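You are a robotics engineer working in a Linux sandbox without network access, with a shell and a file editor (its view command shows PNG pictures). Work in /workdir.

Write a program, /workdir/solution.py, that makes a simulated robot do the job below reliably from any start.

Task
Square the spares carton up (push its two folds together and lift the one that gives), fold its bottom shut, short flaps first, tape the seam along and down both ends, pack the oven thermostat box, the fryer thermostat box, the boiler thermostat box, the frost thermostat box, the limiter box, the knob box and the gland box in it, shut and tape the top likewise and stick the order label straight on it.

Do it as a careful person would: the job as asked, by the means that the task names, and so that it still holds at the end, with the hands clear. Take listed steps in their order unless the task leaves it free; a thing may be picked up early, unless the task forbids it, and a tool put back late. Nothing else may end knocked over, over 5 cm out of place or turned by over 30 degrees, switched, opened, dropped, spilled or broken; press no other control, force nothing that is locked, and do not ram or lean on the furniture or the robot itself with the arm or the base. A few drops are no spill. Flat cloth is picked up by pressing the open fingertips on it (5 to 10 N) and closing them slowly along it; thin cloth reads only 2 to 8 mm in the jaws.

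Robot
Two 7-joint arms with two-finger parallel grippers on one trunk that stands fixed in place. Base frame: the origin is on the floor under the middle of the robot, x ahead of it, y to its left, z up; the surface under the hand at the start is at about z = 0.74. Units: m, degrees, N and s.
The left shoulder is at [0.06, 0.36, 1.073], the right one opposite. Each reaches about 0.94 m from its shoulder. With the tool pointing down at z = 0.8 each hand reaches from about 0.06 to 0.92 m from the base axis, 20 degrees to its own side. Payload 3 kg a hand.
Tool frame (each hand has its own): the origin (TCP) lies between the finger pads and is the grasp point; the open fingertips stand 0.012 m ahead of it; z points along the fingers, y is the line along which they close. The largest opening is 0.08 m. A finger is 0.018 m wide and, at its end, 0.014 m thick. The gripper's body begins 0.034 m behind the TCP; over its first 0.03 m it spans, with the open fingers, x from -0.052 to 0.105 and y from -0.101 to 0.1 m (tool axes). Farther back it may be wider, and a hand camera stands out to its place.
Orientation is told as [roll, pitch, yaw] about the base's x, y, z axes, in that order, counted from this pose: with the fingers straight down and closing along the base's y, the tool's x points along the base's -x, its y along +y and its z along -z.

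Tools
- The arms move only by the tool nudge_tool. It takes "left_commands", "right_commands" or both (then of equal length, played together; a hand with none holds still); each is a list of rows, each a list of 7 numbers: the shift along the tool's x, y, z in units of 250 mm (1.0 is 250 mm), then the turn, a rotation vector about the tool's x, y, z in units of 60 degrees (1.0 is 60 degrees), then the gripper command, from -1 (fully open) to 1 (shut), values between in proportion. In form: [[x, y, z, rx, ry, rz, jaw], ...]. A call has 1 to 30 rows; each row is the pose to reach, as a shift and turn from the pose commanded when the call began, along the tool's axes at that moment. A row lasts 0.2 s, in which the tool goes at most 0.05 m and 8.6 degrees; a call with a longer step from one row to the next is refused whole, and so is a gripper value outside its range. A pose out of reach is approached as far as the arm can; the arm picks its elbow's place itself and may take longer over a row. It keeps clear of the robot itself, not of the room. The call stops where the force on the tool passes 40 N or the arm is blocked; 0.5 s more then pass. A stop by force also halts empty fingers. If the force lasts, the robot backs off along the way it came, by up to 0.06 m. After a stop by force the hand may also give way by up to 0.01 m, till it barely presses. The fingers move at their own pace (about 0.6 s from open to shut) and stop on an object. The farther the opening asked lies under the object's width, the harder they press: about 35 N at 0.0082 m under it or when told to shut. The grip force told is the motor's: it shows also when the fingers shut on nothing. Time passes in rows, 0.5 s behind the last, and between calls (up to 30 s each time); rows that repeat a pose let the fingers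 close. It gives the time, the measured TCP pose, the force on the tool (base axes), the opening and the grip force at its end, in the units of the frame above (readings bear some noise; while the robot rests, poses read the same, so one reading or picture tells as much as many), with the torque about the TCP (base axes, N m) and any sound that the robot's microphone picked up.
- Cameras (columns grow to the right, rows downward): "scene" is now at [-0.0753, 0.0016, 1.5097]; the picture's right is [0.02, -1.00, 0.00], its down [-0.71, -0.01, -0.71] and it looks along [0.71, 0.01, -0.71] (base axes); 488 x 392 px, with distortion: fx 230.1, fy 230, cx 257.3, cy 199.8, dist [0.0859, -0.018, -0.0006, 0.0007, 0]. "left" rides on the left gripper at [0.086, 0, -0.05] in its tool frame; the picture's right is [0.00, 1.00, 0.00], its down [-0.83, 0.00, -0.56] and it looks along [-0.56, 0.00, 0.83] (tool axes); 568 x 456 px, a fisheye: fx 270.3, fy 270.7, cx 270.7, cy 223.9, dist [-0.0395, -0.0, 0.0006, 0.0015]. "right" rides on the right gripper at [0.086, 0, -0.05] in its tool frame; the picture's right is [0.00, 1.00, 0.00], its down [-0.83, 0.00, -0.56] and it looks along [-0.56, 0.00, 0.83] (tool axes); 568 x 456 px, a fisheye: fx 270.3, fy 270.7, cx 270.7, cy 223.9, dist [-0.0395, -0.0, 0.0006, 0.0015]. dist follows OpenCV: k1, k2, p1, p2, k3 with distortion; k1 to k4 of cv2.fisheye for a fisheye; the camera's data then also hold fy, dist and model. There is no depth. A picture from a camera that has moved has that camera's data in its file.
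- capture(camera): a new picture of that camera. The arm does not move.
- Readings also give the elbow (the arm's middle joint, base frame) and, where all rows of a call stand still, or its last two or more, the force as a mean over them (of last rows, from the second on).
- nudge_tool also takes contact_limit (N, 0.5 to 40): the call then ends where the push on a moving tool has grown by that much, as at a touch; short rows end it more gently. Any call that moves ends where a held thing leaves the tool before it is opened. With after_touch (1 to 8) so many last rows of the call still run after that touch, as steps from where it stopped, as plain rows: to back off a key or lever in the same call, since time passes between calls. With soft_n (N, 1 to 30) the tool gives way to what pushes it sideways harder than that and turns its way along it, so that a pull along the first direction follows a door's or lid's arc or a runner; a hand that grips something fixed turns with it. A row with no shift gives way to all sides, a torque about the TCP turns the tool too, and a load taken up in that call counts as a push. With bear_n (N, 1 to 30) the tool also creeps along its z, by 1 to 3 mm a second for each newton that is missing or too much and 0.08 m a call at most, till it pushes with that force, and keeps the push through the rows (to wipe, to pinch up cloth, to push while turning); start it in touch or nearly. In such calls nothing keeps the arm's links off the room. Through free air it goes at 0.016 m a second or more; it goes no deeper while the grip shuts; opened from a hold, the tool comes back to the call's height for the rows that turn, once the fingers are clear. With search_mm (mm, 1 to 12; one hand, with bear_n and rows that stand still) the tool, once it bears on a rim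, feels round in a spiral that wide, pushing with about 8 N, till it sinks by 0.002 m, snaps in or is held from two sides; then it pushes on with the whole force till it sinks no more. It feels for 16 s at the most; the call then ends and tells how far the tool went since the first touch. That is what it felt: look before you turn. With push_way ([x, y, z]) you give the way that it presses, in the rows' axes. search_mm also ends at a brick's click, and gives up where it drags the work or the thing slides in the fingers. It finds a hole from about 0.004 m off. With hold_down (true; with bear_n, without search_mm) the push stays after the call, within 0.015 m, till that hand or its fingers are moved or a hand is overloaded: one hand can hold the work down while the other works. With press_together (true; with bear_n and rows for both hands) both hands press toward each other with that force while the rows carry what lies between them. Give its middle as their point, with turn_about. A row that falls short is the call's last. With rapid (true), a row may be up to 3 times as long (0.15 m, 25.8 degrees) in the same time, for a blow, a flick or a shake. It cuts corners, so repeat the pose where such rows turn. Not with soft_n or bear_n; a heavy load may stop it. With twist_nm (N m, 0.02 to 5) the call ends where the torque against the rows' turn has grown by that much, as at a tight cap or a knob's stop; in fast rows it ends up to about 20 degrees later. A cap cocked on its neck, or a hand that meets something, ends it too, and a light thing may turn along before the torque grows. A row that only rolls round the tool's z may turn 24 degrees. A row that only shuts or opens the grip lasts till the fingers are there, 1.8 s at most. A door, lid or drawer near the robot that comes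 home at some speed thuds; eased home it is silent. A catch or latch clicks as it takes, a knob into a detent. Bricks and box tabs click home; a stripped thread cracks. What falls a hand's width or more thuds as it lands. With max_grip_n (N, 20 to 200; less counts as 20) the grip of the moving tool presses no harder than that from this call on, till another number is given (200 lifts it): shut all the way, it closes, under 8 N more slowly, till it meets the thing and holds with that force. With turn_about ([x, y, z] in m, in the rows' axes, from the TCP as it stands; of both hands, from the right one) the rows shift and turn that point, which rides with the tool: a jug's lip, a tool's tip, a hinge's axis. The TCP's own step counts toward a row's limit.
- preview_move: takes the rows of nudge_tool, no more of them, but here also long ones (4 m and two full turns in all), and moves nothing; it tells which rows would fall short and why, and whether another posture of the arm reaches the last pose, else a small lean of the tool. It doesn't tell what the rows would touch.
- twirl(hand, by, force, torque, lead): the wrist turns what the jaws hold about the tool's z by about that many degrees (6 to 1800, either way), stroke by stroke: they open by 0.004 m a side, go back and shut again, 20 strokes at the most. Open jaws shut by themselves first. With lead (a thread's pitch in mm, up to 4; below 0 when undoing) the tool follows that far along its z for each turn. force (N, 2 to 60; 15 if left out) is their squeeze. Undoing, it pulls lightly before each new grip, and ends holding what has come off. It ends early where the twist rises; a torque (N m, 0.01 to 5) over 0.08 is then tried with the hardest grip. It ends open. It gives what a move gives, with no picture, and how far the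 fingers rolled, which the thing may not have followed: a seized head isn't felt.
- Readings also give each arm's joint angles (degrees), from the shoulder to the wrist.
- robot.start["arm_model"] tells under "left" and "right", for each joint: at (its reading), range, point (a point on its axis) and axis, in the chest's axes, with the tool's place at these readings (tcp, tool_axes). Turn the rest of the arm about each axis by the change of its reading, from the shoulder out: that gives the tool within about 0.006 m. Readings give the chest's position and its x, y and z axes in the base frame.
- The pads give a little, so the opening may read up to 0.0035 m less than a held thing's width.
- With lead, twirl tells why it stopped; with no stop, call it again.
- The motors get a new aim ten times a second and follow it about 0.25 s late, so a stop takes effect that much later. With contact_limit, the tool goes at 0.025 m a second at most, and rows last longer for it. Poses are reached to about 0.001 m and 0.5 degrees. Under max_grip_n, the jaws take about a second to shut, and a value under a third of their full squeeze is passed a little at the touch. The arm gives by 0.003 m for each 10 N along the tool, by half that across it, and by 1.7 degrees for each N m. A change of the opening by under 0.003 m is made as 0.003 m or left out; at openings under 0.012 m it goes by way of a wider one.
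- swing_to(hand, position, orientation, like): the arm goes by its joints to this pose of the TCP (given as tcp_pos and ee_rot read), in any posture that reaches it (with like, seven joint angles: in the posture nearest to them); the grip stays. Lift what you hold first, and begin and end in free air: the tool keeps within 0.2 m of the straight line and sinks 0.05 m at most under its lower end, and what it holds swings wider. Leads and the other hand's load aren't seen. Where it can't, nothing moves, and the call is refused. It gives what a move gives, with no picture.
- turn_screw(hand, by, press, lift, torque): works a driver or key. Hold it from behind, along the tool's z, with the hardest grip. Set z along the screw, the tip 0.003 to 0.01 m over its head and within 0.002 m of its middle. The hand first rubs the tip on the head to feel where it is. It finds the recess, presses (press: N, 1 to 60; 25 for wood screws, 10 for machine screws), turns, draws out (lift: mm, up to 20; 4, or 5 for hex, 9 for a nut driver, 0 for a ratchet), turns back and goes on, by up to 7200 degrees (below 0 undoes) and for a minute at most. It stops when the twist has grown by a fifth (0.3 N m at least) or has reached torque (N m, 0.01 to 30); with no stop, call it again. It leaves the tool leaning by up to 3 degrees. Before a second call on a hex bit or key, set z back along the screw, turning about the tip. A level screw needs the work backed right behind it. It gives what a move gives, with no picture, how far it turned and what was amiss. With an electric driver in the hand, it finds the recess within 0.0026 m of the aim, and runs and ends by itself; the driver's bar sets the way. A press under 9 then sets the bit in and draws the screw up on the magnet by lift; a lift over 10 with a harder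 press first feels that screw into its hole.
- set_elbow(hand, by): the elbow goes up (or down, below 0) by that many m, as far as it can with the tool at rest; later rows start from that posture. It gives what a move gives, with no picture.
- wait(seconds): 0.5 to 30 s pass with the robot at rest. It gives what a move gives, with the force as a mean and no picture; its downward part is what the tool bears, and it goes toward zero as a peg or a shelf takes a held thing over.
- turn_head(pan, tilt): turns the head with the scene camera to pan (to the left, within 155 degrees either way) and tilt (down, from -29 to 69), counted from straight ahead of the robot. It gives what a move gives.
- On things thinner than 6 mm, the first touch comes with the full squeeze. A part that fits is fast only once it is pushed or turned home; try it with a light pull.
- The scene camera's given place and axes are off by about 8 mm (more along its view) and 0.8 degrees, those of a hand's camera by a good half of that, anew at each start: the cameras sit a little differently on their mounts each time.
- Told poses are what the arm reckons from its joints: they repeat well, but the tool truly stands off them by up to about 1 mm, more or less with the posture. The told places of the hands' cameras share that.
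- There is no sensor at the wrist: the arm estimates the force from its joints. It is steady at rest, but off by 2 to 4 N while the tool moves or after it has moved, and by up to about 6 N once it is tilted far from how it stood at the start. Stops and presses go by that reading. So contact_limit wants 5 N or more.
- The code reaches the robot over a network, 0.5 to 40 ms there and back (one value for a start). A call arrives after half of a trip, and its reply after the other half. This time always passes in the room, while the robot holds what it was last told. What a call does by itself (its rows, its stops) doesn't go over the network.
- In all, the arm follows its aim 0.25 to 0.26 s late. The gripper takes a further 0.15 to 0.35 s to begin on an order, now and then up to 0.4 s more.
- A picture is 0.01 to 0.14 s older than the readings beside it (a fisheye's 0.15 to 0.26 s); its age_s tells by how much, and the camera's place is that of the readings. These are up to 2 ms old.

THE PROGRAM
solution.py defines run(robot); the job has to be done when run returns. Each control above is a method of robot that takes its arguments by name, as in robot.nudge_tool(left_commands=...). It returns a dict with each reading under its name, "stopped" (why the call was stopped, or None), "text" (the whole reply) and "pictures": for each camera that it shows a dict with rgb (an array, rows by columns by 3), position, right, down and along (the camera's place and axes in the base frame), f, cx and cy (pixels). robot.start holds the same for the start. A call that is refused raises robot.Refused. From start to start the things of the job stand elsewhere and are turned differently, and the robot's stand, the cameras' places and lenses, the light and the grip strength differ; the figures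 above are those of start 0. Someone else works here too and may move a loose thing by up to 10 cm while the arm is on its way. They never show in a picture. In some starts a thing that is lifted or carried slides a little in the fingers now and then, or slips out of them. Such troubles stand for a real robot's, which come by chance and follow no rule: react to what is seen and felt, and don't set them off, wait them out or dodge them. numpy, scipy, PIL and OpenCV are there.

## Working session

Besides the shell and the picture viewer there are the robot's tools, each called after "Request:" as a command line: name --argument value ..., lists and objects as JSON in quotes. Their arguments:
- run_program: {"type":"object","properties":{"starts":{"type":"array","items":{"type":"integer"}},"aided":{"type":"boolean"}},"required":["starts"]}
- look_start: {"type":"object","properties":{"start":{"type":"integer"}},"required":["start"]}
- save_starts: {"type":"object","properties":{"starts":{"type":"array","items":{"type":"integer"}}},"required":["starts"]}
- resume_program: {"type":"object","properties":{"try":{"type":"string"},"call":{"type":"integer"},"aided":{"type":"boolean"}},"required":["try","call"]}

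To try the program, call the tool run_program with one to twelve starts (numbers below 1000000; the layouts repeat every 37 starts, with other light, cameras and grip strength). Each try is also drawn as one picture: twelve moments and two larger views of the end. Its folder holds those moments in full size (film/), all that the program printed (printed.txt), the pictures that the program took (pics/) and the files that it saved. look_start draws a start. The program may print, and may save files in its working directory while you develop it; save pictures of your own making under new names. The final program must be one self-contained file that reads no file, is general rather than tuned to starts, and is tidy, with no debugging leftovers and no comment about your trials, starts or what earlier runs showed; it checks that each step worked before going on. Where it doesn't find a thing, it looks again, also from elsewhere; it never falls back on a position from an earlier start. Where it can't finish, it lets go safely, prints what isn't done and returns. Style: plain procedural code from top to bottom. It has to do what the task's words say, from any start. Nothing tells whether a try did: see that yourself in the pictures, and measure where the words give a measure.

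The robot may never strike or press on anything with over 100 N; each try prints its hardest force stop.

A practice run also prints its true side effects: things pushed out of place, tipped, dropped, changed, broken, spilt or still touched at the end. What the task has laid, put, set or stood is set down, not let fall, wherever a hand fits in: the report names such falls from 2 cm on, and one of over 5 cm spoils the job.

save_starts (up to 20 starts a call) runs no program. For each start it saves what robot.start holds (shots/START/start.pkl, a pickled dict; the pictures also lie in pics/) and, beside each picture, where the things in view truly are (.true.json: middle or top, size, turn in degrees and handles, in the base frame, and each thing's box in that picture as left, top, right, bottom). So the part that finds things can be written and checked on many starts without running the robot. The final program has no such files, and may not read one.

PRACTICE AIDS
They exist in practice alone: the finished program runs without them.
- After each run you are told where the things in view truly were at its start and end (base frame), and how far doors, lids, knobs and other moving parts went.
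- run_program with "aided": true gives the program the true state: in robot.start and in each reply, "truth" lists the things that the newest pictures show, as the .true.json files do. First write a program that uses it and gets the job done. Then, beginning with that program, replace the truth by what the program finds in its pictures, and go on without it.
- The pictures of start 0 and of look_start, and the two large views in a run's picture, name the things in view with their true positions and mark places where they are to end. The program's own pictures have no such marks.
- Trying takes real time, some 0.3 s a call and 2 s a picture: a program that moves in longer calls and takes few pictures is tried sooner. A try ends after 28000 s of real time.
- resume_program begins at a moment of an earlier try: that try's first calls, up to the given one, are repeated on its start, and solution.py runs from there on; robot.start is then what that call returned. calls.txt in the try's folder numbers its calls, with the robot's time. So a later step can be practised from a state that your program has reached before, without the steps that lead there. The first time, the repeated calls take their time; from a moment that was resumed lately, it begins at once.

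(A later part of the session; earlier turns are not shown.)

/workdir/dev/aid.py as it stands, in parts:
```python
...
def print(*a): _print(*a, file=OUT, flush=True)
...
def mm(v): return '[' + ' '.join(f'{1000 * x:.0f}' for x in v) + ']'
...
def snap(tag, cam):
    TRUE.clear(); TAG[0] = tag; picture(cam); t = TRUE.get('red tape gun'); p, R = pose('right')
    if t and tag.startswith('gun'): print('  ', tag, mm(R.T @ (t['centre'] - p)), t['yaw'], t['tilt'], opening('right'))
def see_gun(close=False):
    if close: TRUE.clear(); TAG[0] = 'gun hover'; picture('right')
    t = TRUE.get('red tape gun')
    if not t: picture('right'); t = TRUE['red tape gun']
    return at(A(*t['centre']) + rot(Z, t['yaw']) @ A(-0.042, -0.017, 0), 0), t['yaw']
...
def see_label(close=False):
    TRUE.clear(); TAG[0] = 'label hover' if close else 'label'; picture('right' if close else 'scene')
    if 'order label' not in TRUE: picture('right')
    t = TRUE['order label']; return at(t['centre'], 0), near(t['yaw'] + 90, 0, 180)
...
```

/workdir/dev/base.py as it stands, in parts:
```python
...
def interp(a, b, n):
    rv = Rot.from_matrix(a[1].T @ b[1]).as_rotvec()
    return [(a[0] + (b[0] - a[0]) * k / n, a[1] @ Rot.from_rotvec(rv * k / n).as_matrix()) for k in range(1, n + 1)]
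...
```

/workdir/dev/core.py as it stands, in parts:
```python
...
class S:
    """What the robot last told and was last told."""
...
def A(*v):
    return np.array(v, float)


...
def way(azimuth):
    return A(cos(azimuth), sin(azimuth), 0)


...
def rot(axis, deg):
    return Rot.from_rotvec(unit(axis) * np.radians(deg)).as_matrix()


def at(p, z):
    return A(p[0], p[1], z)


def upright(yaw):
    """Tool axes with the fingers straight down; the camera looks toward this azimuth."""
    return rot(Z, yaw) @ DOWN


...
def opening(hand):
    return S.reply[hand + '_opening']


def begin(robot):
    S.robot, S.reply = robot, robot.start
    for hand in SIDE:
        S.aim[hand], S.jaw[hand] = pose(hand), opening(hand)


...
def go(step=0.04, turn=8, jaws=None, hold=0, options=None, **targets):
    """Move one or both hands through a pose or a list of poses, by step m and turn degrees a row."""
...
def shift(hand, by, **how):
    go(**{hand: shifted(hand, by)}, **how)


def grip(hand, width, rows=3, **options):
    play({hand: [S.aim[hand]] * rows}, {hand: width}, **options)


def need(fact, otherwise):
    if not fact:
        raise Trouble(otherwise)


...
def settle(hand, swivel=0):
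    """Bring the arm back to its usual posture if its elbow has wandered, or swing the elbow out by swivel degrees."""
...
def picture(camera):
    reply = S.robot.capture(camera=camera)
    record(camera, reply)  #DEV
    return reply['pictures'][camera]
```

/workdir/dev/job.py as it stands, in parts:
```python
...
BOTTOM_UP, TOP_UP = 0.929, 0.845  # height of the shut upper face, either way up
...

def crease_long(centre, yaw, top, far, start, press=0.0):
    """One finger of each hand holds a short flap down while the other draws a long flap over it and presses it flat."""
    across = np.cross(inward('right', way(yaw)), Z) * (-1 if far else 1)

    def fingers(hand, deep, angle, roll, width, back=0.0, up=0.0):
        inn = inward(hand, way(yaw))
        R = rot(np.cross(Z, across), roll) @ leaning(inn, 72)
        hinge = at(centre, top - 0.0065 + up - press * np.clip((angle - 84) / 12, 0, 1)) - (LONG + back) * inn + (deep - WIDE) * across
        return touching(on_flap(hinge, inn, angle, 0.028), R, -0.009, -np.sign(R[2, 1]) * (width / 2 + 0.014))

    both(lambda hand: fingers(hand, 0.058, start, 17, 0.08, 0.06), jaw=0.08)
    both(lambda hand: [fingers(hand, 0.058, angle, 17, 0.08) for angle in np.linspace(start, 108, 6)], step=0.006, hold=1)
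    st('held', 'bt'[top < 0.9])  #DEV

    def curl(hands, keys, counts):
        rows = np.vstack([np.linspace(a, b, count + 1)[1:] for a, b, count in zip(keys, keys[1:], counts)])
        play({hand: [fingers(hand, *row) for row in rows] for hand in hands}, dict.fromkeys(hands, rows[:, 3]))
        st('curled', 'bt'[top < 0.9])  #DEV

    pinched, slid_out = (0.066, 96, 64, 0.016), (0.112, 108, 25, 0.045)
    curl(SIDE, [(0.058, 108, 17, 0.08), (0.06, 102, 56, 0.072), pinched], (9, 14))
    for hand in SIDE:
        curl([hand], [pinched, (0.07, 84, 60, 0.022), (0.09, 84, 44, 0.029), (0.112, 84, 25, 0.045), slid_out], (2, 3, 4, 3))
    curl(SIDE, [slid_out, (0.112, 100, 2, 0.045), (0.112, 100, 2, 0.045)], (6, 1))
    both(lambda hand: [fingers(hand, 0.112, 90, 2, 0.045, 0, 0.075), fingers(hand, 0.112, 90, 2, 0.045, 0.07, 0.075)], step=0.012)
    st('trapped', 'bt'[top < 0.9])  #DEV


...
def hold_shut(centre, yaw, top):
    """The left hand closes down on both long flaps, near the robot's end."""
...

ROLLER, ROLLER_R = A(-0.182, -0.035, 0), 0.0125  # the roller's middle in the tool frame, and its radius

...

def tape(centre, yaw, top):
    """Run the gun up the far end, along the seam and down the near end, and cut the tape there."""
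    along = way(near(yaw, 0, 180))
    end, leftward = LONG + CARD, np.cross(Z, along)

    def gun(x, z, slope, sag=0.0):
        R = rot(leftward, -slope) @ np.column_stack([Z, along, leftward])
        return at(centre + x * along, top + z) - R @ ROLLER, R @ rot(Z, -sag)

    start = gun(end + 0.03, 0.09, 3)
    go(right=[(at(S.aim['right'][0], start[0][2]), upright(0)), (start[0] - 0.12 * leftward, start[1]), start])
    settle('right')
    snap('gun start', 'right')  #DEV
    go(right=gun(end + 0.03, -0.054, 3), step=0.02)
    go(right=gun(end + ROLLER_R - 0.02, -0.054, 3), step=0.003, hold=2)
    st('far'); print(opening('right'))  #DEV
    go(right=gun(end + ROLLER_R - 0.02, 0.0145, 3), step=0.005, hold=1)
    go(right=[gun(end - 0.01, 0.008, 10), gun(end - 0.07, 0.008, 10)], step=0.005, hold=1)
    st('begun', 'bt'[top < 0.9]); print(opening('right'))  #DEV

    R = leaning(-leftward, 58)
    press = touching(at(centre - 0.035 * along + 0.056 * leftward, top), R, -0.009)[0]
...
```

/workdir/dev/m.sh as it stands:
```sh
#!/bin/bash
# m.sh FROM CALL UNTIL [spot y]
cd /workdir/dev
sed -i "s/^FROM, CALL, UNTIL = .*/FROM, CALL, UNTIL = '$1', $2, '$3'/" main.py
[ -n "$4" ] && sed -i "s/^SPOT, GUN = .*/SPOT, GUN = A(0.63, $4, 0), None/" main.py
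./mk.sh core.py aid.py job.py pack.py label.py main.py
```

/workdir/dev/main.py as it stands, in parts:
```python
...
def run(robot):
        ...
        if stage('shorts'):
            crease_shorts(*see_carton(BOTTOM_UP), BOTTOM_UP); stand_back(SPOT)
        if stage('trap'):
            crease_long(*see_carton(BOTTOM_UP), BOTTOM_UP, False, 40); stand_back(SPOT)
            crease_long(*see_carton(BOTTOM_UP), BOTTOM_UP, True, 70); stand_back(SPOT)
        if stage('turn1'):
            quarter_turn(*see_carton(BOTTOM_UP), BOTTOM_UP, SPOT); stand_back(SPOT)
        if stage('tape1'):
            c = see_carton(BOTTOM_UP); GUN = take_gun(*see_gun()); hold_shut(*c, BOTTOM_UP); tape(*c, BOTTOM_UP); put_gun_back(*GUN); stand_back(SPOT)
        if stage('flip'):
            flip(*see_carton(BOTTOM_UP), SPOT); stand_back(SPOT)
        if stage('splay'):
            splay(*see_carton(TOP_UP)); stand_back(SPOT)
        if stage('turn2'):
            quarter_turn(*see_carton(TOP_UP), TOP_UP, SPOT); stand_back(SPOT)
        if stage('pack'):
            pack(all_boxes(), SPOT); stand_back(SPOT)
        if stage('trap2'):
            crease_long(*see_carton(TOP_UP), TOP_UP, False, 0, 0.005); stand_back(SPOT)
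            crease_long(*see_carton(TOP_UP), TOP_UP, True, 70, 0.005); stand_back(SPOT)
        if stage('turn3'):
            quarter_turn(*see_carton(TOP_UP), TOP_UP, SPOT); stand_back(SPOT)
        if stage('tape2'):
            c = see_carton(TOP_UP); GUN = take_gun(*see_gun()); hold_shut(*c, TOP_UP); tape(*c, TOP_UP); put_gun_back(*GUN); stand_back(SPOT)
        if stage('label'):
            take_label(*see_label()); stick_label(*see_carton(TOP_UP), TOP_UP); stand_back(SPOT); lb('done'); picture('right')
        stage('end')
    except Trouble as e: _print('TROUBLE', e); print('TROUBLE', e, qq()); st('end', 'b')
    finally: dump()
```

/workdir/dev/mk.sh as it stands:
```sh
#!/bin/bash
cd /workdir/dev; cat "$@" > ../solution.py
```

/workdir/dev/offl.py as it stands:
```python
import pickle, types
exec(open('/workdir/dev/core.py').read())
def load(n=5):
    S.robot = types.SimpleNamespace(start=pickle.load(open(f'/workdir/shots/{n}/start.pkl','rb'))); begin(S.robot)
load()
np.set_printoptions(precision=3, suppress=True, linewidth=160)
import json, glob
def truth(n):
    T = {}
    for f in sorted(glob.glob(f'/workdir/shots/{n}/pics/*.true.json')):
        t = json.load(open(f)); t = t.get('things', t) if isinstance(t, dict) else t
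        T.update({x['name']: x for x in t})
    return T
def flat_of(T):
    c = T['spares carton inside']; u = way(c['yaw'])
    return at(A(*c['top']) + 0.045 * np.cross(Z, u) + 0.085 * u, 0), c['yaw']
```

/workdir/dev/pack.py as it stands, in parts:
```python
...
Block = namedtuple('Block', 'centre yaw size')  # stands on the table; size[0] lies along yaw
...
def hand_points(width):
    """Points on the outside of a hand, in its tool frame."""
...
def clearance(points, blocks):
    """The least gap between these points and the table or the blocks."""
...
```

```bash
cd /workdir/runs; for n in 0 3 8 14 21 33; do echo "#### $n"; grep -v "^open\|settle\|elbow\|^rolled\|^down\|^clasp\|^0\.0" 076_start$n/log.txt | cut -c1-150 | sed 's/ tilt 90//; s/qR.*\]//' | awk '/== shorts/{p=1} /move|MOVED|TILTED|left the tool|not in|gun /{print;next} p&&/held|^curled|carton|TROUBLE|trapped/{ if($1=="curled"){c++; if(c%4!=1) next}; print}' ; done
```

```text
#### 0
   carton [626 -9 0] -93.0 98.0
   carton [625 -10 0] -93.0 89.8
held F [1 3 6] [2 -1 11] lag [-0 -1 -3] [-0 1 -2] th=90 lbf=95 rbf=96 fbf=0 [539 -5 876] -93.0 
curled F [-2 4 16] [3 -2 17] lag [-1 0 -7] [-1 1 -6] th=90 lbf=83 rbf=84 fbf=24 [595 -8 876] -93.0 
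trapped F [-1 -1 -2] [2 0 3] lag [-1 0 0] [-0 1 -0] th=89 lbf=75 rbf=64 fbf=6 bbf=-0 [610 -13 876] -85.0 
   carton [697 -6 0] -85.0 89.3
held F [0 2 6] [2 0 10] lag [-1 0 -3] [0 -0 -4] th=89 lbf=96 rbf=94 bbf=-0 [695 -1 921] -85.0 
curled F [3 5 22] [2 -4 19] lag [-1 -0 -10] [-0 0 -9] th=90 lbf=82 rbf=81 fbf=8 bbf=19 [553 -15 876] -85.0 
trapped F [0 2 1] [2 2 4] lag [-0 0 -0] [0 1 -1] th=90 lbf=73 rbf=72 bbf=8 [631 -4 921] -90.0 
   carton [631 -4 0] -90.0 90.0
   carton [630 -17 0] 0.0 89.9
   gun gripped [-41 18 0] 4.0 0 0.0219
   gun lifted [-41 18 1] 4.0 1 0.0219
TROUBLE stopped in row 14 (left hand): the force on the tool passed its limit at 48 N (the readings are from after the stop); the commanded pose is no
#### 3
   move boiler thermostat (('left', -90, 0, 0, 0.018, 0), '[600 460 0]', 0)
   move knob (('left', -90, 0, 0, 0.018, 0), '[720 520 0]', 0)
   carton [628 -49 0] -93.0 103.0
   carton [628 -49 0] -93.0 90.1
held F [3 6 9] [1 1 8] lag [-1 -0 -3] [-0 0 -2] th=90 lbf=96 rbf=95 fbf=0 [541 -45 876] -93.0 
curled F [0 5 11] [-1 0 13] lag [0 0 -5] [0 0 -4] th=90 lbf=88 rbf=88 fbf=56 bbf=0 [563 -46 876] -93.0 
trapped F [3 3 -0] [0 2 1] lag [0 0 -0] [0 0 -0] th=90 lbf=87 rbf=86 fbf=43 bbf=0 [564 -45 876] -93.0 
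   carton [651 -52 0] -93.0 89.6
held F [3 3 7] [0 2 7] lag [0 0 -3] [1 -0 -2] th=90 lbf=96 rbf=95 bbf=0 [651 -51 921] -93.0 
curled F [4 4 16] [1 -0 16] lag [-0 -0 -6] [0 0 -6] th=90 lbf=87 rbf=86 fbf=42 bbf=25 [509 -43 876] -93.0 
trapped F [2 3 1] [0 2 1] lag [0 0 -0] [0 1 0] th=89 lbf=87 rbf=85 fbf=40 bbf=12 [508 -43 876] -93.0 
   carton [595 -48 0] -93.0 89.0
   carton [631 -49 0] 0.0 88.9
   gun gripped [-42 17 0] 5.0 0 0.022
   gun lifted [-39 18 15] 5.0 20 0.022
TROUBLE stopped in row 16 (left hand): the force on the tool passed its limit at 46 N (the readings are from after the stop); the commanded pose is no
#### 8
   move knob (('left', -90, 0, 0, 0.018, 0), '[520 300 0]', 0)
the knob box is not in the jaws 51.5 [810 171 777]
   TILTED knob {'name': 'knob box', 'centre': [0.778, 0.097, 0.764], 'size': [0.048, 0.05, 0.042], 'yaw': -72.0, 'tilt': 90, 'foot_top_z': [0.74, 0.78
   MOVED knob [-32 -74 0] 31
   move knob (('left', -90, 0, 0, 0.018, 0), '[520 300 0]', 0)
   TILTED knob {'name': 'knob box', 'centre': [0.778, 0.097, 0.764], 'size': [0.048, 0.05, 0.042], 'yaw': -72.0, 'tilt': 90, 'foot_top_z': [0.74, 0.78
the knob box is not in the jaws 62.9 [778 97 777]
   TILTED knob {'name': 'knob box', 'centre': [0.779, 0.097, 0.764], 'size': [0.048, 0.05, 0.042], 'yaw': 111.0, 'tilt': 90, 'foot_top_z': [0.74, 0.78
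   move knob (('left', -90, 0, 0, 0.018, 0), '[520 300 0]', 0)
   TILTED knob {'name': 'knob box', 'centre': [0.779, 0.097, 0.764], 'size': [0.048, 0.05, 0.042], 'yaw': 111.0, 'tilt': 90, 'foot_top_z': [0.74, 0.78
   carton [629 40 0] -93.0 103.0
   carton [630 40 0] -93.0 89.4
held F [-1 1 7] [4 -3 4] lag [-0 -0 -2] [-1 1 -2] th=90 lbf=96 rbf=95 fbf=0 [543 44 876] -93.0 
curled F [-1 4 16] [2 -0 14] lag [-1 0 -6] [-0 -0 -6] th=90 lbf=84 rbf=84 fbf=28 [597 42 876] -93.0 
trapped F [-0 -2 1] [4 -2 -1] lag [0 0 -0] [1 1 -0] th=90 lbf=72 rbf=72 fbf=8 bbf=-0 [613 36 876] -85.0 
   carton [700 44 0] -85.0 90.0
held F [-0 0 6] [2 -3 4] lag [0 1 -3] [-0 0 -3] th=90 lbf=95 rbf=95 bbf=-0 [613 37 876] -85.0 
curled F [-1 4 20] [4 -3 16] lag [-0 0 -9] [-1 0 -8] th=90 lbf=82 rbf=82 fbf=9 bbf=19 [556 31 876] -85.0 
trapped F [-1 -1 1] [2 -1 -1] lag [0 -0 -1] [0 -0 1] th=90 lbf=74 rbf=74 fbf=9 bbf=8 [541 46 876] -92.0 
   carton [628 43 0] -92.0 89.9
   carton [650 40 0] 0.0 89.8
   gun gripped [-43 18 -0] -12.0 0 0.0221
   gun lifted [-43 17 -0] -12.0 1 0.0221
TROUBLE stopped in row 14 (left hand): the force on the tool passed its limit at 44 N (the readings are from after the stop); the commanded pose is no
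#### 14
   move boiler thermostat (('left', -90, 28, 0, 0.018, 0), '[700 480 0]', 0)
   move fryer thermostat (('left', -90, 15, 0, 0.018, 0), '[600 560 0]', 0)
   carton [626 -23 0] -93.0 96.8
   carton [626 -23 0] -93.0 90.0
held F [0 2 6] [-2 -3 5] lag [-0 -0 -3] [-0 1 -2] th=90 lbf=95 rbf=96 fbf=0 [539 -18 876] -93.0 
curled F [0 2 12] [-3 -5 10] lag [1 1 -5] [1 0 -4] th=90 lbf=86 rbf=86 fbf=35 [588 -20 876] -93.0 
trapped F [-0 0 -2] [-0 -1 -2] lag [0 -0 -1] [1 -0 -0] th=90 lbf=78 rbf=78 fbf=11 bbf=0 [606 -25 876] -86.0 
   carton [693 -20 0] -86.0 89.9
held F [1 -0 5] [-1 -1 4] lag [0 0 -3] [1 0 -3] th=90 lbf=95 rbf=96 bbf=0 [693 -20 921] -86.0 
curled F [-0 3 12] [2 -4 10] lag [-0 -0 -7] [-0 0 -6] th=90 lbf=83 rbf=84 bbf=24 [638 -23 921] -86.0 
trapped F [1 -0 -1] [-2 -2 -3] lag [0 -0 -0] [1 0 -1] th=90 lbf=78 rbf=78 bbf=11 [628 -20 921] -91.0 
   carton [628 -20 0] -91.0 89.9
   carton [632 -32 0] 0.0 89.9
   gun gripped [-41 17 -0] 0.0 0 0.022
   gun lifted [-41 17 -0] 0.0 1 0.022
TROUBLE stopped in row 14 (left hand): the force on the tool passed its limit at 44 N (the readings are from after the stop); the commanded pose is no
#### 21
   move boiler thermostat (('left', -90, -28, 0, 0.018, 0), '[520 260 0]', 0)
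stopped in row 4 (left hand): the held thing left the tool; the commanded pose is now the measured one 56.9 [914 342 830]
   MOVED boiler thermostat [0 -3 0] -4
   move boiler thermostat (('left', -90, -28, 0, 0.018, 0), '[520 260 0]', 0)
   carton [627 8 0] -93.0 103.0
   carton [628 8 0] -93.0 89.5
held F [1 4 12] [-2 -1 5] lag [-0 -1 -3] [0 1 -1] th=89 lbf=95 rbf=99 fbf=0 [541 13 876] -92.0 
curled F [-0 4 17] [-5 1 12] lag [-0 -0 -5] [1 -0 -3] th=90 lbf=88 rbf=88 fbf=60 bbf=0 [555 12 876] -93.0 
trapped F [1 0 4] [-1 4 -3] lag [0 -0 0] [1 -0 2] th=90 lbf=87 rbf=86 fbf=42 bbf=0 [559 13 876] -93.0 
   carton [646 8 0] -93.0 89.6
held F [0 3 11] [-1 4 4] lag [0 0 -3] [1 -0 -1] th=90 lbf=96 rbf=98 bbf=0 [646 9 921] -93.0 
curled F [1 2 18] [-0 2 17] lag [-1 -0 -5] [1 0 -5] th=90 lbf=87 rbf=86 bbf=30 [593 12 921] -93.0 
trapped F [1 2 4] [-0 2 -2] lag [-0 -0 0] [1 -1 2] th=90 lbf=86 rbf=86 fbf=38 bbf=14 [502 19 876] -94.0 
   carton [588 13 0] -94.0 90.2
   carton [716 48 0] -39.0 88.7
TROUBLE stopped in row 5 (right hand): the force on the tool passed its limit at 40 N (the readings are from after the stop); the commanded pose is no
#### 33
   move gland (('left', -90, 0, 0, 0.018, 0), '[560 480 0]', 0)
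   move fryer thermostat (('left', -90, 15, 0, 0.018, 0), '[800 560 0]', 0)
   carton [625 40 0] -92.0 102.5
   carton [624 40 0] -92.0 90.0
held F [0 -2 9] [2 -2 5] lag [-0 0 -3] [-1 1 -2] th=90 lbf=94 rbf=96 fbf=0 [538 43 876] -92.0 
curled F [-2 -1 13] [-2 -2 9] lag [-0 1 -4] [-0 0 -4] th=90 lbf=88 rbf=88 fbf=57 bbf=0 [557 42 876] -92.0 
trapped F [-0 -6 1] [1 0 -2] lag [0 0 -0] [0 0 -0] th=90 lbf=87 rbf=86 fbf=42 bbf=0 [561 43 876] -92.0 
   carton [648 40 0] -92.0 89.8
held F [-0 -3 9] [1 -2 8] lag [-0 1 -3] [-0 -0 -3] th=90 lbf=95 rbf=96 bbf=0 [648 40 921] -92.0 
curled F [1 -3 11] [1 -4 9] lag [-1 -0 -4] [-1 1 -4] th=90 lbf=88 rbf=88 fbf=41 bbf=61 [637 40 921] -92.0 
trapped F [0 -3 3] [-1 1 -2] lag [0 0 -1] [-0 1 -0] th=90 lbf=87 rbf=87 fbf=41 bbf=44 [629 41 921] -92.0 
   carton [629 41 0] -92.0 89.8
   carton [629 39 0] 0.0 89.9
TROUBLE stopped in row 5 (right hand): the force on the tool passed its limit at 40 N (the readings are from after the stop); the commanded pose is no
```

```bash
cd /workdir/dev; cat > w3.py <<'E'
exec(open('offl.py').read())
import pickle
for n in (0,3,8,14,21,33):
    L=pickle.load(open(f'/workdir/runs/076_start{n}/log.pkl','rb')); T={}
    for l in L:
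        if l['tag'] in('survey','first','flat'): T.update({x['name']:x for x in l['truth']})
    print(n,T['red tape gun']['centre'],T['red tape gun']['yaw'],T['order label']['centre'],T['order label']['yaw'])
print(T['label feeder'],T['red tape gun'],T['order label'])
for n in range(37):
    T=truth(n)
    if 'red tape gun' in T and 'order label' in T:
        g=T['red tape gun']; l=T['order label']; p=A(*g['centre'])+rot(Z,g['yaw'])@A(-.042,-.017,0); h=l['yaw']+90
        pts=[rot(Z,g['yaw']).T@(A(*l['centre'])+rot(Z,h)@A(x,.05,0)-p) for x in (-.03,.09)]
        print(n,g['yaw'],h,[np.round(1000*q[:2]).astype(int).tolist() for q in pts],end=' | ')
E
python w3.py; python - <<'E'
import pickle,cv2,numpy as np
ims=[]
for n,tags in ((33,['survey','gun hover']),(3,['gun gripped','gun lifted']),(0,['gun gripped','gun lifted'])):
    L=pickle.load(open(f'/workdir/runs/076_start{n}/log.pkl','rb'))
    for t in tags: ims.append([l for l in L if l['tag']==t and l['cam']=='right'][0]['pic']['rgb'])
cv2.imwrite('/workdir/view/a.png',np.vstack([np.hstack(ims[0::2]),np.hstack(ims[1::2])])[...,::-1])
E
```

```text
0 [0.777, -0.307, 0.769] 4.0 [0.607, -0.458, 0.815] -95.0
3 [0.727, -0.339, 0.769] 5.0 [0.703, -0.528, 0.815] -93.0
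8 [0.655, -0.262, 0.769] -11.0 [0.693, -0.457, 0.815] -105.0
14 [0.704, -0.325, 0.769] 0.0 [0.725, -0.485, 0.815] -90.0
21 [0.685, -0.29, 0.769] -6.0 [0.663, -0.456, 0.815] -88.0
33 [0.705, -0.253, 0.769] 0.0 [0.615, -0.428, 0.815] -88.0
{'name': 'label feeder', 'centre': [0.641, -0.427, 0.777], 'size': [0.12, 0.118, 0.075], 'yaw': -88.0, 'tilt': 0, 'foot_top_z': [0.74, 0.815]} {'name': 'red tape gun', 'centre': [0.705, -0.253, 0.769], 'size': [0.307, 0.125, 0.058], 'yaw': 0.0, 'tilt': 0, 'foot_top_z': [0.74, 0.798], 'handles': [[0.611, -0.27, 0.769]]} {'name': 'order label', 'centre': [0.615, -0.428, 0.815], 'size': [0.076, 0.114, 0.0], 'yaw': -88.0, 'tilt': 0, 'foot_top_z': [0.814, 0.816]}
5 0.0 0.0 [[33, -93], [153, -93]] | 9 0.0 0.0 [[33, -93], [153, -93]] | 10 11.0 33.0 [[-175, -122], [-64, -77]] | 13 2.0 -7.0 [[131, -80], [250, -99]] | 14 0.0 0.0 [[33, -93], [153, -93]] | 17 0.0 0.0 [[33, -93], [153, -93]] | 20 0.0 0.0 [[33, -93], [153, -93]] | 23 0.0 -37.0 [[81, -98], [177, -170]] | 24 0.0 0.0 [[33, -93], [153, -93]] | 26 3.0 5.0 [[120, -105], [240, -101]] | 27 6.0 1.0 [[84, -109], [204, -119]] | 
```

View /workdir/view/a.png

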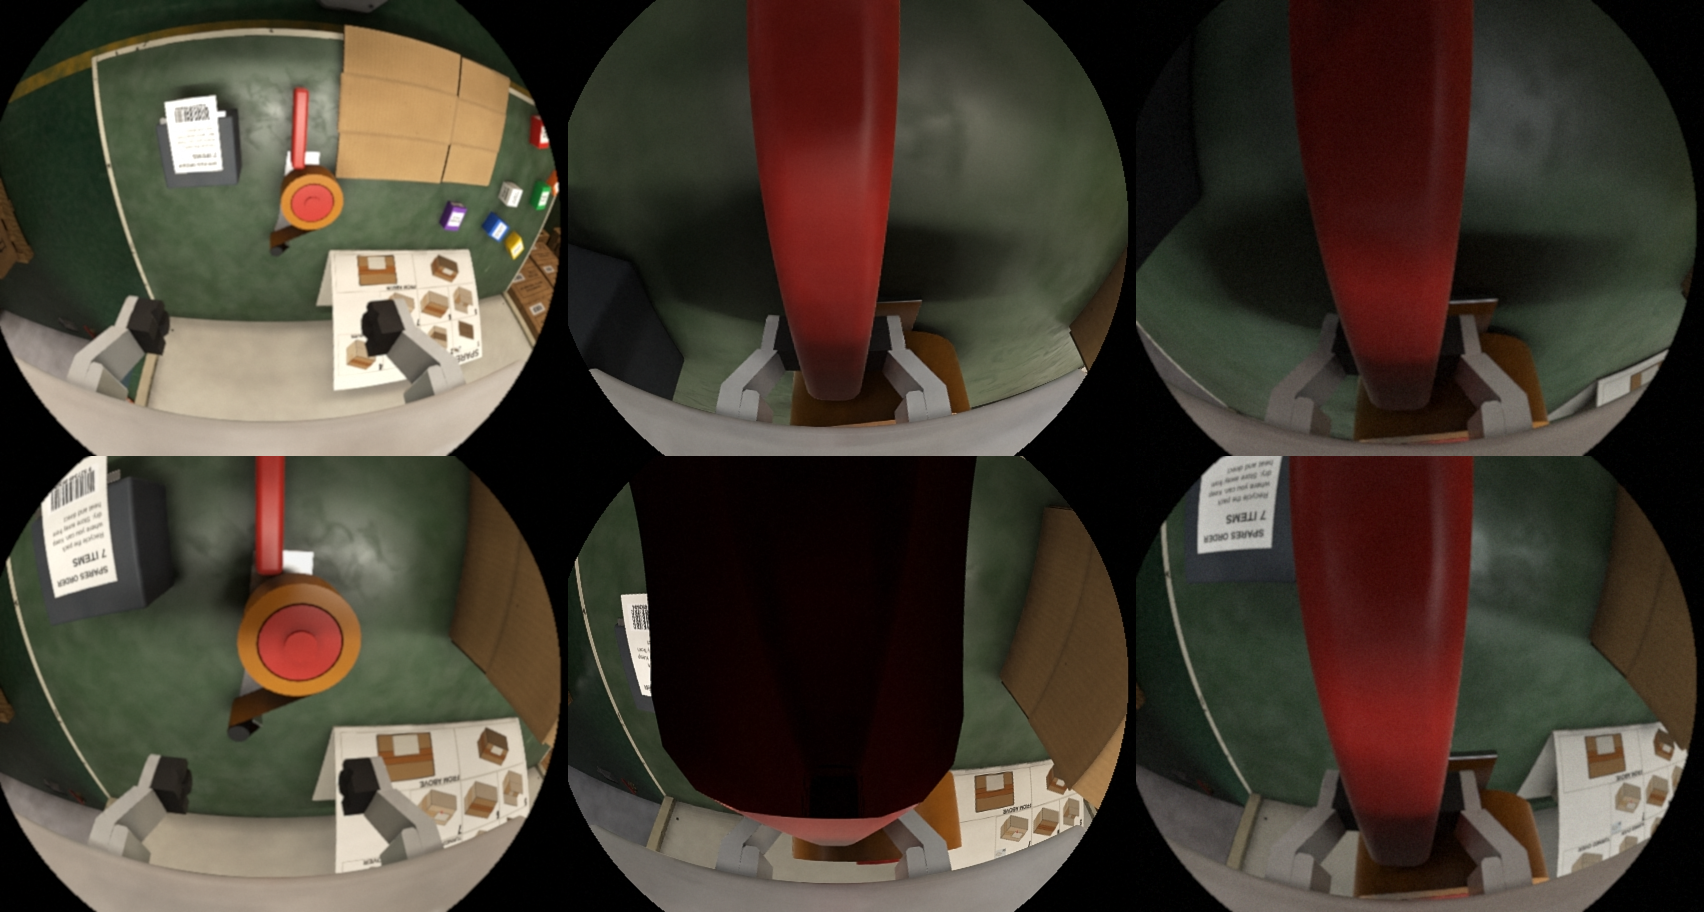

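```bash
cd /workdir/dev; grep "== " ../runs/076_start3/log.txt; cat > x1.py <<'E'
def run(robot):
    begin(robot); picture('scene'); place, yaw = see_gun(); R = upright(yaw)
    go(right=[(at(S.aim['right'][0], 1.02), S.aim['right'][1]), (at(place, 1.0), R)], jaws={'right': 0.06}); settle('right')
    for k in range(4):
        place, yaw = see_gun(True); R = upright(yaw)
        go(right=(at(place, 0.81), R)); go(right=(at(place, 0.769), R), step=0.012, hold=1)
        grip('right', 0, 4, max_grip_n=200); print('force', S.reply['right_finger_force'], S.reply['right_ft_force'], S.reply['right_ft_torque'])
        go(right=(at(place, 0.95), R), step=0.02, hold=3); print(S.reply['right_ft_force'], S.reply['right_ft_torque'])
        snap('gun lifted', 'right')
        go(right=(at(place, 0.80), R)); go(right=(at(place, 0.7695), R), step=0.005, hold=1); grip('right', 0.06); shift('right', 0.15 * Z)
E
./mk.sh core.py aid.py job.py x1.py
```

```text
== start call 0 t 0.0
== square call 49 t 89.7
== shorts call 84 t 143.1
== trap call 92 t 153.5
== turn1 call 126 t 202.9
== tape1 call 135 t 217.2
```

Request:
resume_program --try "076_start3" --call 135 --aided true

```text
start 3: the program ran to its end; ended at 280 s after 42 calls; force stops 0; side effects: none; picture: runs/077_start3/film.png
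truly, at the start (base frame, m): spares carton middle [0.541, 0.021, 0.742], turned -86.0 degrees; oven thermostat box middle [0.521, 0.266, 0.76], turned -95.0 degrees; spares carton inside top [0.496, 0.018, 0.828], turned -86.0 degrees; fryer thermostat box middle [0.631, 0.237, 0.76], turned -100.0 degrees; boiler thermostat box middle [0.757, 0.014, 0.76], turned 98.0 degrees; frost thermostat box middle [0.531, 0.356, 0.76], turned -173.0 degrees; limiter box middle [0.628, 0.341, 0.758], turned 80.0 degrees; knob box middle [0.79, 0.166, 0.761], turned -110.0 degrees; gland box middle [0.755, 0.395, 0.755], turned 13.0 degrees; order label middle [0.703, -0.528, 0.815], turned -93.0 degrees; spares carton back top flap middle [0.648, -0.141, 0.752], turned to 0.0 degrees (shut 90.0, open 0.0); spares carton back wall middle [0.554, -0.148, 0.752], turned to 178.0 degrees (shut 90.0, open 0.0); spares carton front top flap middle [0.634, 0.028, 0.742], turned to 0.0 degrees (shut 90.0, open 0.0); spares carton left top flap middle [0.628, 0.063, 0.749], turned to 0.0 degrees (shut 90.0, open 0.0); spares carton back bottom flap middle [0.46, -0.155, 0.752], turned to 0.0 degrees (shut 90.0, open 0.0); spares carton left wall middle [0.538, 0.056, 0.749], turned to 2.0 degrees (shut 90.0, open 0.0)
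truly, at the end (base frame, m): spares carton middle [0.629, -0.136, 0.876], turned 0.0 degrees; oven thermostat box middle [0.521, 0.266, 0.76], turned -95.0 degrees; spares carton inside top [0.629, -0.049, 0.921], turned 0.0 degrees; fryer thermostat box middle [0.631, 0.237, 0.76], turned -100.0 degrees; boiler thermostat box middle [0.6, 0.461, 0.76], turned 0.0 degrees; frost thermostat box middle [0.531, 0.356, 0.76], turned -173.0 degrees; limiter box middle [0.628, 0.341, 0.758], turned 80.0 degrees; knob box middle [0.72, 0.521, 0.761], turned 0.0 degrees; gland box middle [0.755, 0.395, 0.755], turned 13.0 degrees; order label middle [0.703, -0.528, 0.815], turned -93.0 degrees; red tape gun middle [0.73, -0.334, 0.769], turned 5.0 degrees; label feeder middle [0.729, -0.529, 0.777], turned -93.0 degrees; spares carton back bottom flap middle [0.632, 0.029, 0.969], turned to 11.8 degrees (shut 90.0, open 0.0); spares carton front bottom flap middle [0.629, -0.108, 0.96], turned to 40.1 degrees (shut 90.0, open 0.0); spares carton front top flap middle [0.629, -0.135, 0.783], turned to 1.0 degrees (shut 90.0, open 0.0); spares carton back wall middle [0.632, 0.037, 0.876], turned to 91.1 degrees (shut 90.0, open 0.0)
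truly, parts that move: spares carton back top flap turns from 90 (shut) to 0 (open) degrees: 0 at the start, -0.8 to 0 on the way, -0.8 at the end; spares carton back wall turns from 90 (shut) to 0 (open) degrees: 178 at the start, 45 to 178 on the way, 91.1 at the end; spares carton front top flap turns from 90 (shut) to 0 (open) degrees: 0 at the start, 0 to 1 on the way, 1 at the end; spares carton left top flap turns from 90 (shut) to 0 (open) degrees: 0 at the start, 0 to 0 on the way, 0 at the end; spares carton back bottom flap turns from 90 (shut) to 0 (open) degrees: 0 at the start, 0 to 25.9 on the way, 11.8 at the end; spares carton left wall turns from 90 (shut) to 0 (open) degrees: 2 at the start, 2 to 135 on the way, 88.9 at the end; spares carton front bottom flap turns from 90 (shut) to 0 (open) degrees: 0 at the start, 0 to 90.3 on the way, 40.1 at the end; spares carton left bottom flap turns from 90 (shut) to 0 (open) degrees: 0 at the start, 0 to 97.2 on the way, 87.5 at the end
```

```bash
cd /workdir; cat runs/077*/log.txt
```

```text
force 21.3 [-0.6, -1.1, 0.6] [-0.13, -0.09, 0.23]
[0.1, -0.4, -3.3] [-0.15, 0.17, -0.01]
   gun lifted [-39 17 13] 5.0 19 0.022
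force 20.8 [-1.8, -1.2, 2.7] [-0.05, 0.2, 0.0]
[0.3, -0.7, -4.2] [-0.18, 0.29, -0.03]
   gun lifted [-40 18 13] 5.0 19 0.022
force 20.7 [-1.2, -1.3, 4.7] [-0.29, 0.21, 0.02]
[0.2, -0.9, -3.3] [-0.23, 0.24, -0.11]
   gun lifted [-40 17 14] 5.0 19 0.022
force 21.6 [0.3, -1.2, 0.2] [-0.16, -0.25, -0.13]
[-1.3, -1.4, -3.6] [-0.15, 0.38, -0.07]
   gun lifted [-40 18 15] 5.0 19 0.022
```

```bash
cd /workdir; python - <<'E'
import pickle
s=pickle.load(open('shots/3/start.pkl','rb')); print(s.keys()); print(s['text'][:1500] if 'text' in s else '')
E
grep -h "gripped" runs/076*/log.txt | cut -c1-50; grep -il "finger_force\|grip force" runs/0*/printed.txt | head
```

```text
dict_keys(['stopped', 'text', 'clock', 'left_tcp_pos', 'left_ee_rot', 'left_ft_force', 'left_ft_torque', 'left_opening', 'left_finger_force', 'left_joint angles', 'left_elbow', 'right_tcp_pos', 'right_ee_rot', 'right_ft_force', 'right_ft_torque', 'right_opening', 'right_finger_force', 'right_joint angles', 'right_elbow', 'chest position', 'chest axes', 'head pan, tilt', 'pictures', 'arm_model'])
clock: 0.0
left_tcp_pos: [0.5266, 0.2638, 1.0372]
left_ee_rot: [0.0, 0.0, -0.1]
left_ft_force: [0.0, 0.0, 0.0]
left_ft_torque: [0.0, 0.0, 0.0]
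left_opening: 0.08
left_finger_force: 0.1
left_joint angles: [6.1, -9.9, 5.4, 135.1, 1.2, 54.7, 10.7]
left_elbow: [0.0862, 0.349, 1.3982]
right_tcp_pos: [0.6573, -0.1141, 1.0099]
right_ee_rot: [0.1, 0.0, 0.0]
right_ft_force: [0.0, 0.0, 0.0]
right_ft_torque: [0.0, 0.0, 0.0]
right_opening: 0.08
right_finger_force: 0.1
right_joint angles: [18.3, 20.1, 4.5, 100.7, -1.7, 59.4, 23.5]
right_elbow: [0.2343, -0.295, 1.342]
chest position: [-0.0002, -0.0, 1.0731]
chest axes: [[1.0, 0.0, 0.0], [0.0, 1.0, 0.0], [0.0, 0.0, 1.0]]
head pan, tilt: [-2.2, 46.5]
   gun gripped [-41 18 0] 4.0 0 0.0219
   gripped boiler thermostat 0.051 18.8 qL[ 4 78 2
   gripped fryer thermostat 0.051 18.8 qL[ 1 68 -1
   gun gripped [-41 17 -0] 0.0 0 0.022
   gripped boiler thermostat 0.0511 17.1 qL[  0  7
   gripped boiler thermostat 0.0511 17.8 qL[ -1  7
   gripped boiler thermostat 0.0508 21.2 qL[26 67 
   gripped knob 0.047 21.3 qL[  5  62  15  68 -17 
   gun gripped [-42 17 0] 5.0 0 0.022
   gripped gland 0.0445 21.6 qL[ 19  65  0  62  0 
   gripped fryer thermostat 0.0509 21.6 qL[ 5 80 -
   gripped knob 0.0 0.0 qL[14 65 0 59 0 56 1] qR[-
   gripped knob 0.0419 16.9 qL[22 62 -2 64 3 54 37
   gripped knob 0.0427 18.0 qL[22 63 -2 64 3 54 40
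   gun gripped [-43 18 -0] -12.0 0 0.0221
runs/023_start5/printed.txt
```

```bash
cd /workdir/dev; python - <<'E'
s=open('job.py').read()
s=s.replace("def crease_long(centre, yaw, top, far, start, press=0.0):","def crease_long(centre, yaw, top, far, start):")
s=s.replace("- press * np.clip((angle - 84) / 12, 0, 1))","- np.interp(angle, (84, 96), (0, 0.005)))")
s=s.replace("(0.06, 102, 56, 0.072), pinched]","(0.062, 101, 56, 0.072), pinched]").replace("pinched, slid_out = (0.066,","pinched, slid_out = (0.068,").replace("(0.07, 84, 60, 0.022)","(0.072, 84, 60, 0.022)")
a=s.index("ROLLER, ROLLER_R ="); b=s.index("def tape(")
s=s[:a]+'''ROLLER, ROLLER_R = A(-0.182, -0.035, 0), 0.0125  # the roller's middle, from the grip, and its radius
BRACE = rot(Y, -19)  # with the hand tilted so, the handle's tail rests under the wrist and the gun cannot tip


def gun_grip(place, yaw, z):
    return at(place, z), upright(yaw) @ BRACE


def slide_gun(place, yaw, by):
    """Shift the gun along the table by the top of its handle."""
    go(right=[(at(place, 0.83), upright(yaw)), (at(place, 0.787), upright(yaw))], jaws={'right': 0.05}, step=0.02)
    grip('right', 0)
    shift('right', by, step=0.006, hold=1)
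    grip('right', 0.06)
    shift('right', 0.04 * Z)


def take_gun(place, yaw, feeder):
    go(right=[(at(S.aim['right'][0], 1.02), S.aim['right'][1]), (at(place + 0.06 * way(yaw), 1.0), upright(yaw))], jaws={'right': 0.06})
    settle('right')
    shift('right', -0.05 * Z, hold=1)
    place, yaw = see_gun(True)
    p, R = gun_grip(place, yaw, 0.769)
    aside = next((d for d in np.arange(0, 0.06, 0.01) if clearance(hand_points(0.06) @ R.T + p + d * way(yaw + 90), [feeder]) > 0.006), 0.06) * way(yaw + 90)
    print('   aside', mm(aside))  #DEV
    if aside.any():
        slide_gun(place, yaw, aside)
    go(right=gun_grip(place + aside, yaw, 0.82))
    go(right=gun_grip(place + aside, yaw, 0.769), step=0.012, hold=1)
    grip('right', 0, 4, max_grip_n=200)
    need(0.017 < opening('right') < 0.026, 'the tape gun was not in the jaws')
    snap('gun gripped', 'scene'); print('   force', S.reply['right_finger_force'])  #DEV
    go(right=gun_grip(place + aside, yaw, 0.95), step=0.02)
    snap('gun lifted', 'scene')  #DEV
    return place, yaw, aside


def put_gun_back(place, yaw, aside):
    go(right=[(at(S.aim['right'][0], 1.1) - 0.15 * Y, S.aim['right'][1]), gun_grip(place + aside, yaw, 1.0), gun_grip(place + aside, yaw, 0.8)])
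    snap('gun back', 'scene')  #DEV
    go(right=gun_grip(place + aside - 0.002 * way(yaw), yaw, 0.7695), step=0.005, hold=1)
    grip('right', 0.06)
    shift('right', 0.06 * Z)
    if aside.any():
        slide_gun(place + aside, yaw, -aside)
    shift('right', 0.12 * Z)


'''+s[b:]
s=s.replace("R @ rot(Z, -sag)\n","R @ BRACE @ rot(Z, -sag)\n")
s=s.replace("go(right=[(at(S.aim['right'][0], start[0][2]), upright(0)), (start[0]","go(right=[(at(S.aim['right'][0], start[0][2]), S.aim['right'][1]), (start[0]")
s=s.replace("    snap('gun start', 'right')  #DEV\n","    snap('gun start', 'left')  #DEV\n    hold_shut(centre, yaw, top)\n")
open('job.py','w').write(s)
s=open('main.py').read()
s=s.replace(", 0, 0.005)",", 0)").replace(", 70, 0.007)",", 70)")
s=s.replace("GUN = take_gun(*see_gun()); hold_shut(*c, BOTTOM_UP);","GUN = take_gun(*see_gun(), true_feeder());").replace("GUN = take_gun(*see_gun()); hold_shut(*c, TOP_UP);","GUN = take_gun(*see_gun(), true_feeder());")
open('main.py','w').write(s)
s=open('aid.py').read()
s+='''def true_feeder():
    c, h = see_label(); return Block(c + 0.026 * way(h), h, (0.118, 0.12, 0.076))
'''
s=s.replace("print('  ', tag, mm(R.T @ (t['centre'] - p))","print('  ', tag, mm(BRACE @ R.T @ (t['centre'] - p))")
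open('aid.py','w').write(s)
E
grep -n "crease_long" main.py | head -4; ./m.sh trap 92 flip -0.049; grep "^\[" ../runs/076_start3/log.txt
```

```text
31:            crease_long(*see_carton(BOTTOM_UP), BOTTOM_UP, False, 40); stand_back(SPOT)
32:            crease_long(*see_carton(BOTTOM_UP), BOTTOM_UP, True, 70); stand_back(SPOT)
46:            crease_long(*see_carton(TOP_UP), TOP_UP, False, 0); stand_back(SPOT)
47:            crease_long(*see_carton(TOP_UP), TOP_UP, True, 70, 0.005); stand_back(SPOT)
[ 0.63       -0.04959585  0.        ] (array([ 0.68664147, -0.35959585,  0.        ]), 5.0)
```

Request:
resume_program --try "076_start3" --call 92 --aided true

```text
start 3: the program ran to its end; ended at 172 s after 14 calls; force stops 1, the hardest at 45 N; side effects: sp carton front bottom is still touched; picture: runs/078_start3/film.png
truly, at the start (base frame, m): spares carton middle [0.541, 0.021, 0.742], turned -86.0 degrees; oven thermostat box middle [0.521, 0.266, 0.76], turned -95.0 degrees; spares carton inside top [0.496, 0.018, 0.828], turned -86.0 degrees; fryer thermostat box middle [0.631, 0.237, 0.76], turned -100.0 degrees; boiler thermostat box middle [0.757, 0.014, 0.76], turned 98.0 degrees; frost thermostat box middle [0.531, 0.356, 0.76], turned -173.0 degrees; limiter box middle [0.628, 0.341, 0.758], turned 80.0 degrees; knob box middle [0.79, 0.166, 0.761], turned -110.0 degrees; gland box middle [0.755, 0.395, 0.755], turned 13.0 degrees; order label middle [0.703, -0.528, 0.815], turned -93.0 degrees; spares carton back top flap middle [0.648, -0.141, 0.752], turned to 0.0 degrees (shut 90.0, open 0.0); spares carton back wall middle [0.554, -0.148, 0.752], turned to 178.0 degrees (shut 90.0, open 0.0); spares carton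 front top flap middle [0.634, 0.028, 0.742], turned to 0.0 degrees (shut 90.0, open 0.0); spares carton left top flap middle [0.628, 0.063, 0.749], turned to 0.0 degrees (shut 90.0, open 0.0); spares carton back bottom flap middle [0.46, -0.155, 0.752], turned to 0.0 degrees (shut 90.0, open 0.0); spares carton left wall middle [0.538, 0.056, 0.749], turned to 2.0 degrees (shut 90.0, open 0.0)
truly, at the end (base frame, m): spares carton middle [0.56, -0.048, 0.876], turned -91.0 degrees; oven thermostat box middle [0.521, 0.266, 0.76], turned -95.0 degrees; spares carton inside top [0.646, -0.049, 0.921], turned -91.0 degrees; fryer thermostat box middle [0.631, 0.237, 0.76], turned -100.0 degrees; boiler thermostat box middle [0.6, 0.461, 0.76], turned 0.0 degrees; frost thermostat box middle [0.531, 0.356, 0.76], turned -173.0 degrees; limiter box middle [0.628, 0.341, 0.758], turned 80.0 degrees; knob box middle [0.72, 0.521, 0.761], turned 0.0 degrees; gland box middle [0.755, 0.395, 0.755], turned 13.0 degrees; order label middle [0.703, -0.528, 0.815], turned -93.0 degrees; spares carton left bottom flap middle [0.647, 0.028, 0.924], turned to 89.1 degrees (shut 90.0, open 0.0); spares carton right bottom flap middle [0.646, -0.129, 0.924], turned to 88.5 degrees (shut 90.0, open 0.0); spares carton right wall middle [0.645, -0.172, 0.876], turned to 88.9 degrees (shut 90.0, open 0.0); spares carton left wall middle [0.648, 0.071, 0.876], turned to 88.9 degrees (shut 90.0, open 0.0); spares carton front bottom flap middle [0.601, -0.048, 0.939], turned to 73.3 degrees (shut 90.0, open 0.0); spares carton back bottom flap middle [0.733, -0.053, 0.97], turned to 0.0 degrees (shut 90.0, open 0.0)
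truly, parts that move: spares carton back top flap turns from 90 (shut) to 0 (open) degrees: 0 at the start, 0 to 0 on the way, 0 at the end; spares carton back wall turns from 90 (shut) to 0 (open) degrees: 178 at the start, 45 to 178 on the way, 89.7 at the end; spares carton front top flap turns from 90 (shut) to 0 (open) degrees: 0 at the start, 0 to 0 on the way, 0 at the end; spares carton left top flap turns from 90 (shut) to 0 (open) degrees: 0 at the start, 0 to 0 on the way, 0 at the end; spares carton back bottom flap turns from 90 (shut) to 0 (open) degrees: 0 at the start, 0 to 0 on the way, 0 at the end; spares carton left wall turns from 90 (shut) to 0 (open) degrees: 2 at the start, 2 to 135 on the way, 88.9 at the end; spares carton front bottom flap turns from 90 (shut) to 0 (open) degrees: 0 at the start, 0 to 73.3 on the way, 73.3 at the end; spares carton left bottom flap turns from 90 (shut) to 0 (open) degrees: 0 at the start, 0 to 100 on the way, 89.1 at the end
TROUBLE stopped in row 6 (left hand): the force on the tool passed its limit at 45 N (the readings are from after the stop); the commanded pose is now the measured one
```

```bash
cd /workdir; cat > dev/lg.sh <<'E'
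#!/bin/bash
d=$(ls -d /workdir/runs/*/ | sort | tail -1); [ -n "$1" ] && d=$(ls -d /workdir/runs/$1*/)
sed 's/ tilt 90//; s/; the commanded pose is now the measured one//; s/ (the readings are from after the stop)//' $d/log.txt | cut -c1-170
E
chmod +x dev/lg.sh; dev/lg.sh
```

```text
== trap call 92 t 153.5
   carton [627 -49 0] -93.0 90.1
held F [2 6 18] [1 -1 15] lag [-1 -1 -5] [-2 1 -4] th=90 lbf=100 rbf=100 fbf=0 [542 -44 876] -93.0 
curled F [2 5 20] [-1 -2 20] lag [-1 -1 -7] [-2 1 -6] th=90 lbf=88 rbf=88 fbf=62 bbf=0 [556 -45 875] -93.0 
curled F [2 3 20] [-1 -2 19] lag [-1 -1 -7] [-2 1 -6] th=90 lbf=96 rbf=89 fbf=70 bbf=0 [643 -50 920] -93.0 
curled F [4 1 18] [-2 1 16] lag [-1 0 -7] [-1 -0 -5] th=89 lbf=97 rbf=97 fbf=71 bbf=0 [648 -49 920] -90.0 
TROUBLE stopped in row 6 (left hand): the force on the tool passed its limit at 45 N qL[-12 33 30 110 72 62 55] qR[-14 26 19 118 76 70 53]
end F [1 3 7] [1 1 9] lag [0 0 0] [0 0 0] th=89 lbf=89 rbf=88 fbf=73 bbf=0 [646 -49 921] -91.0 
```

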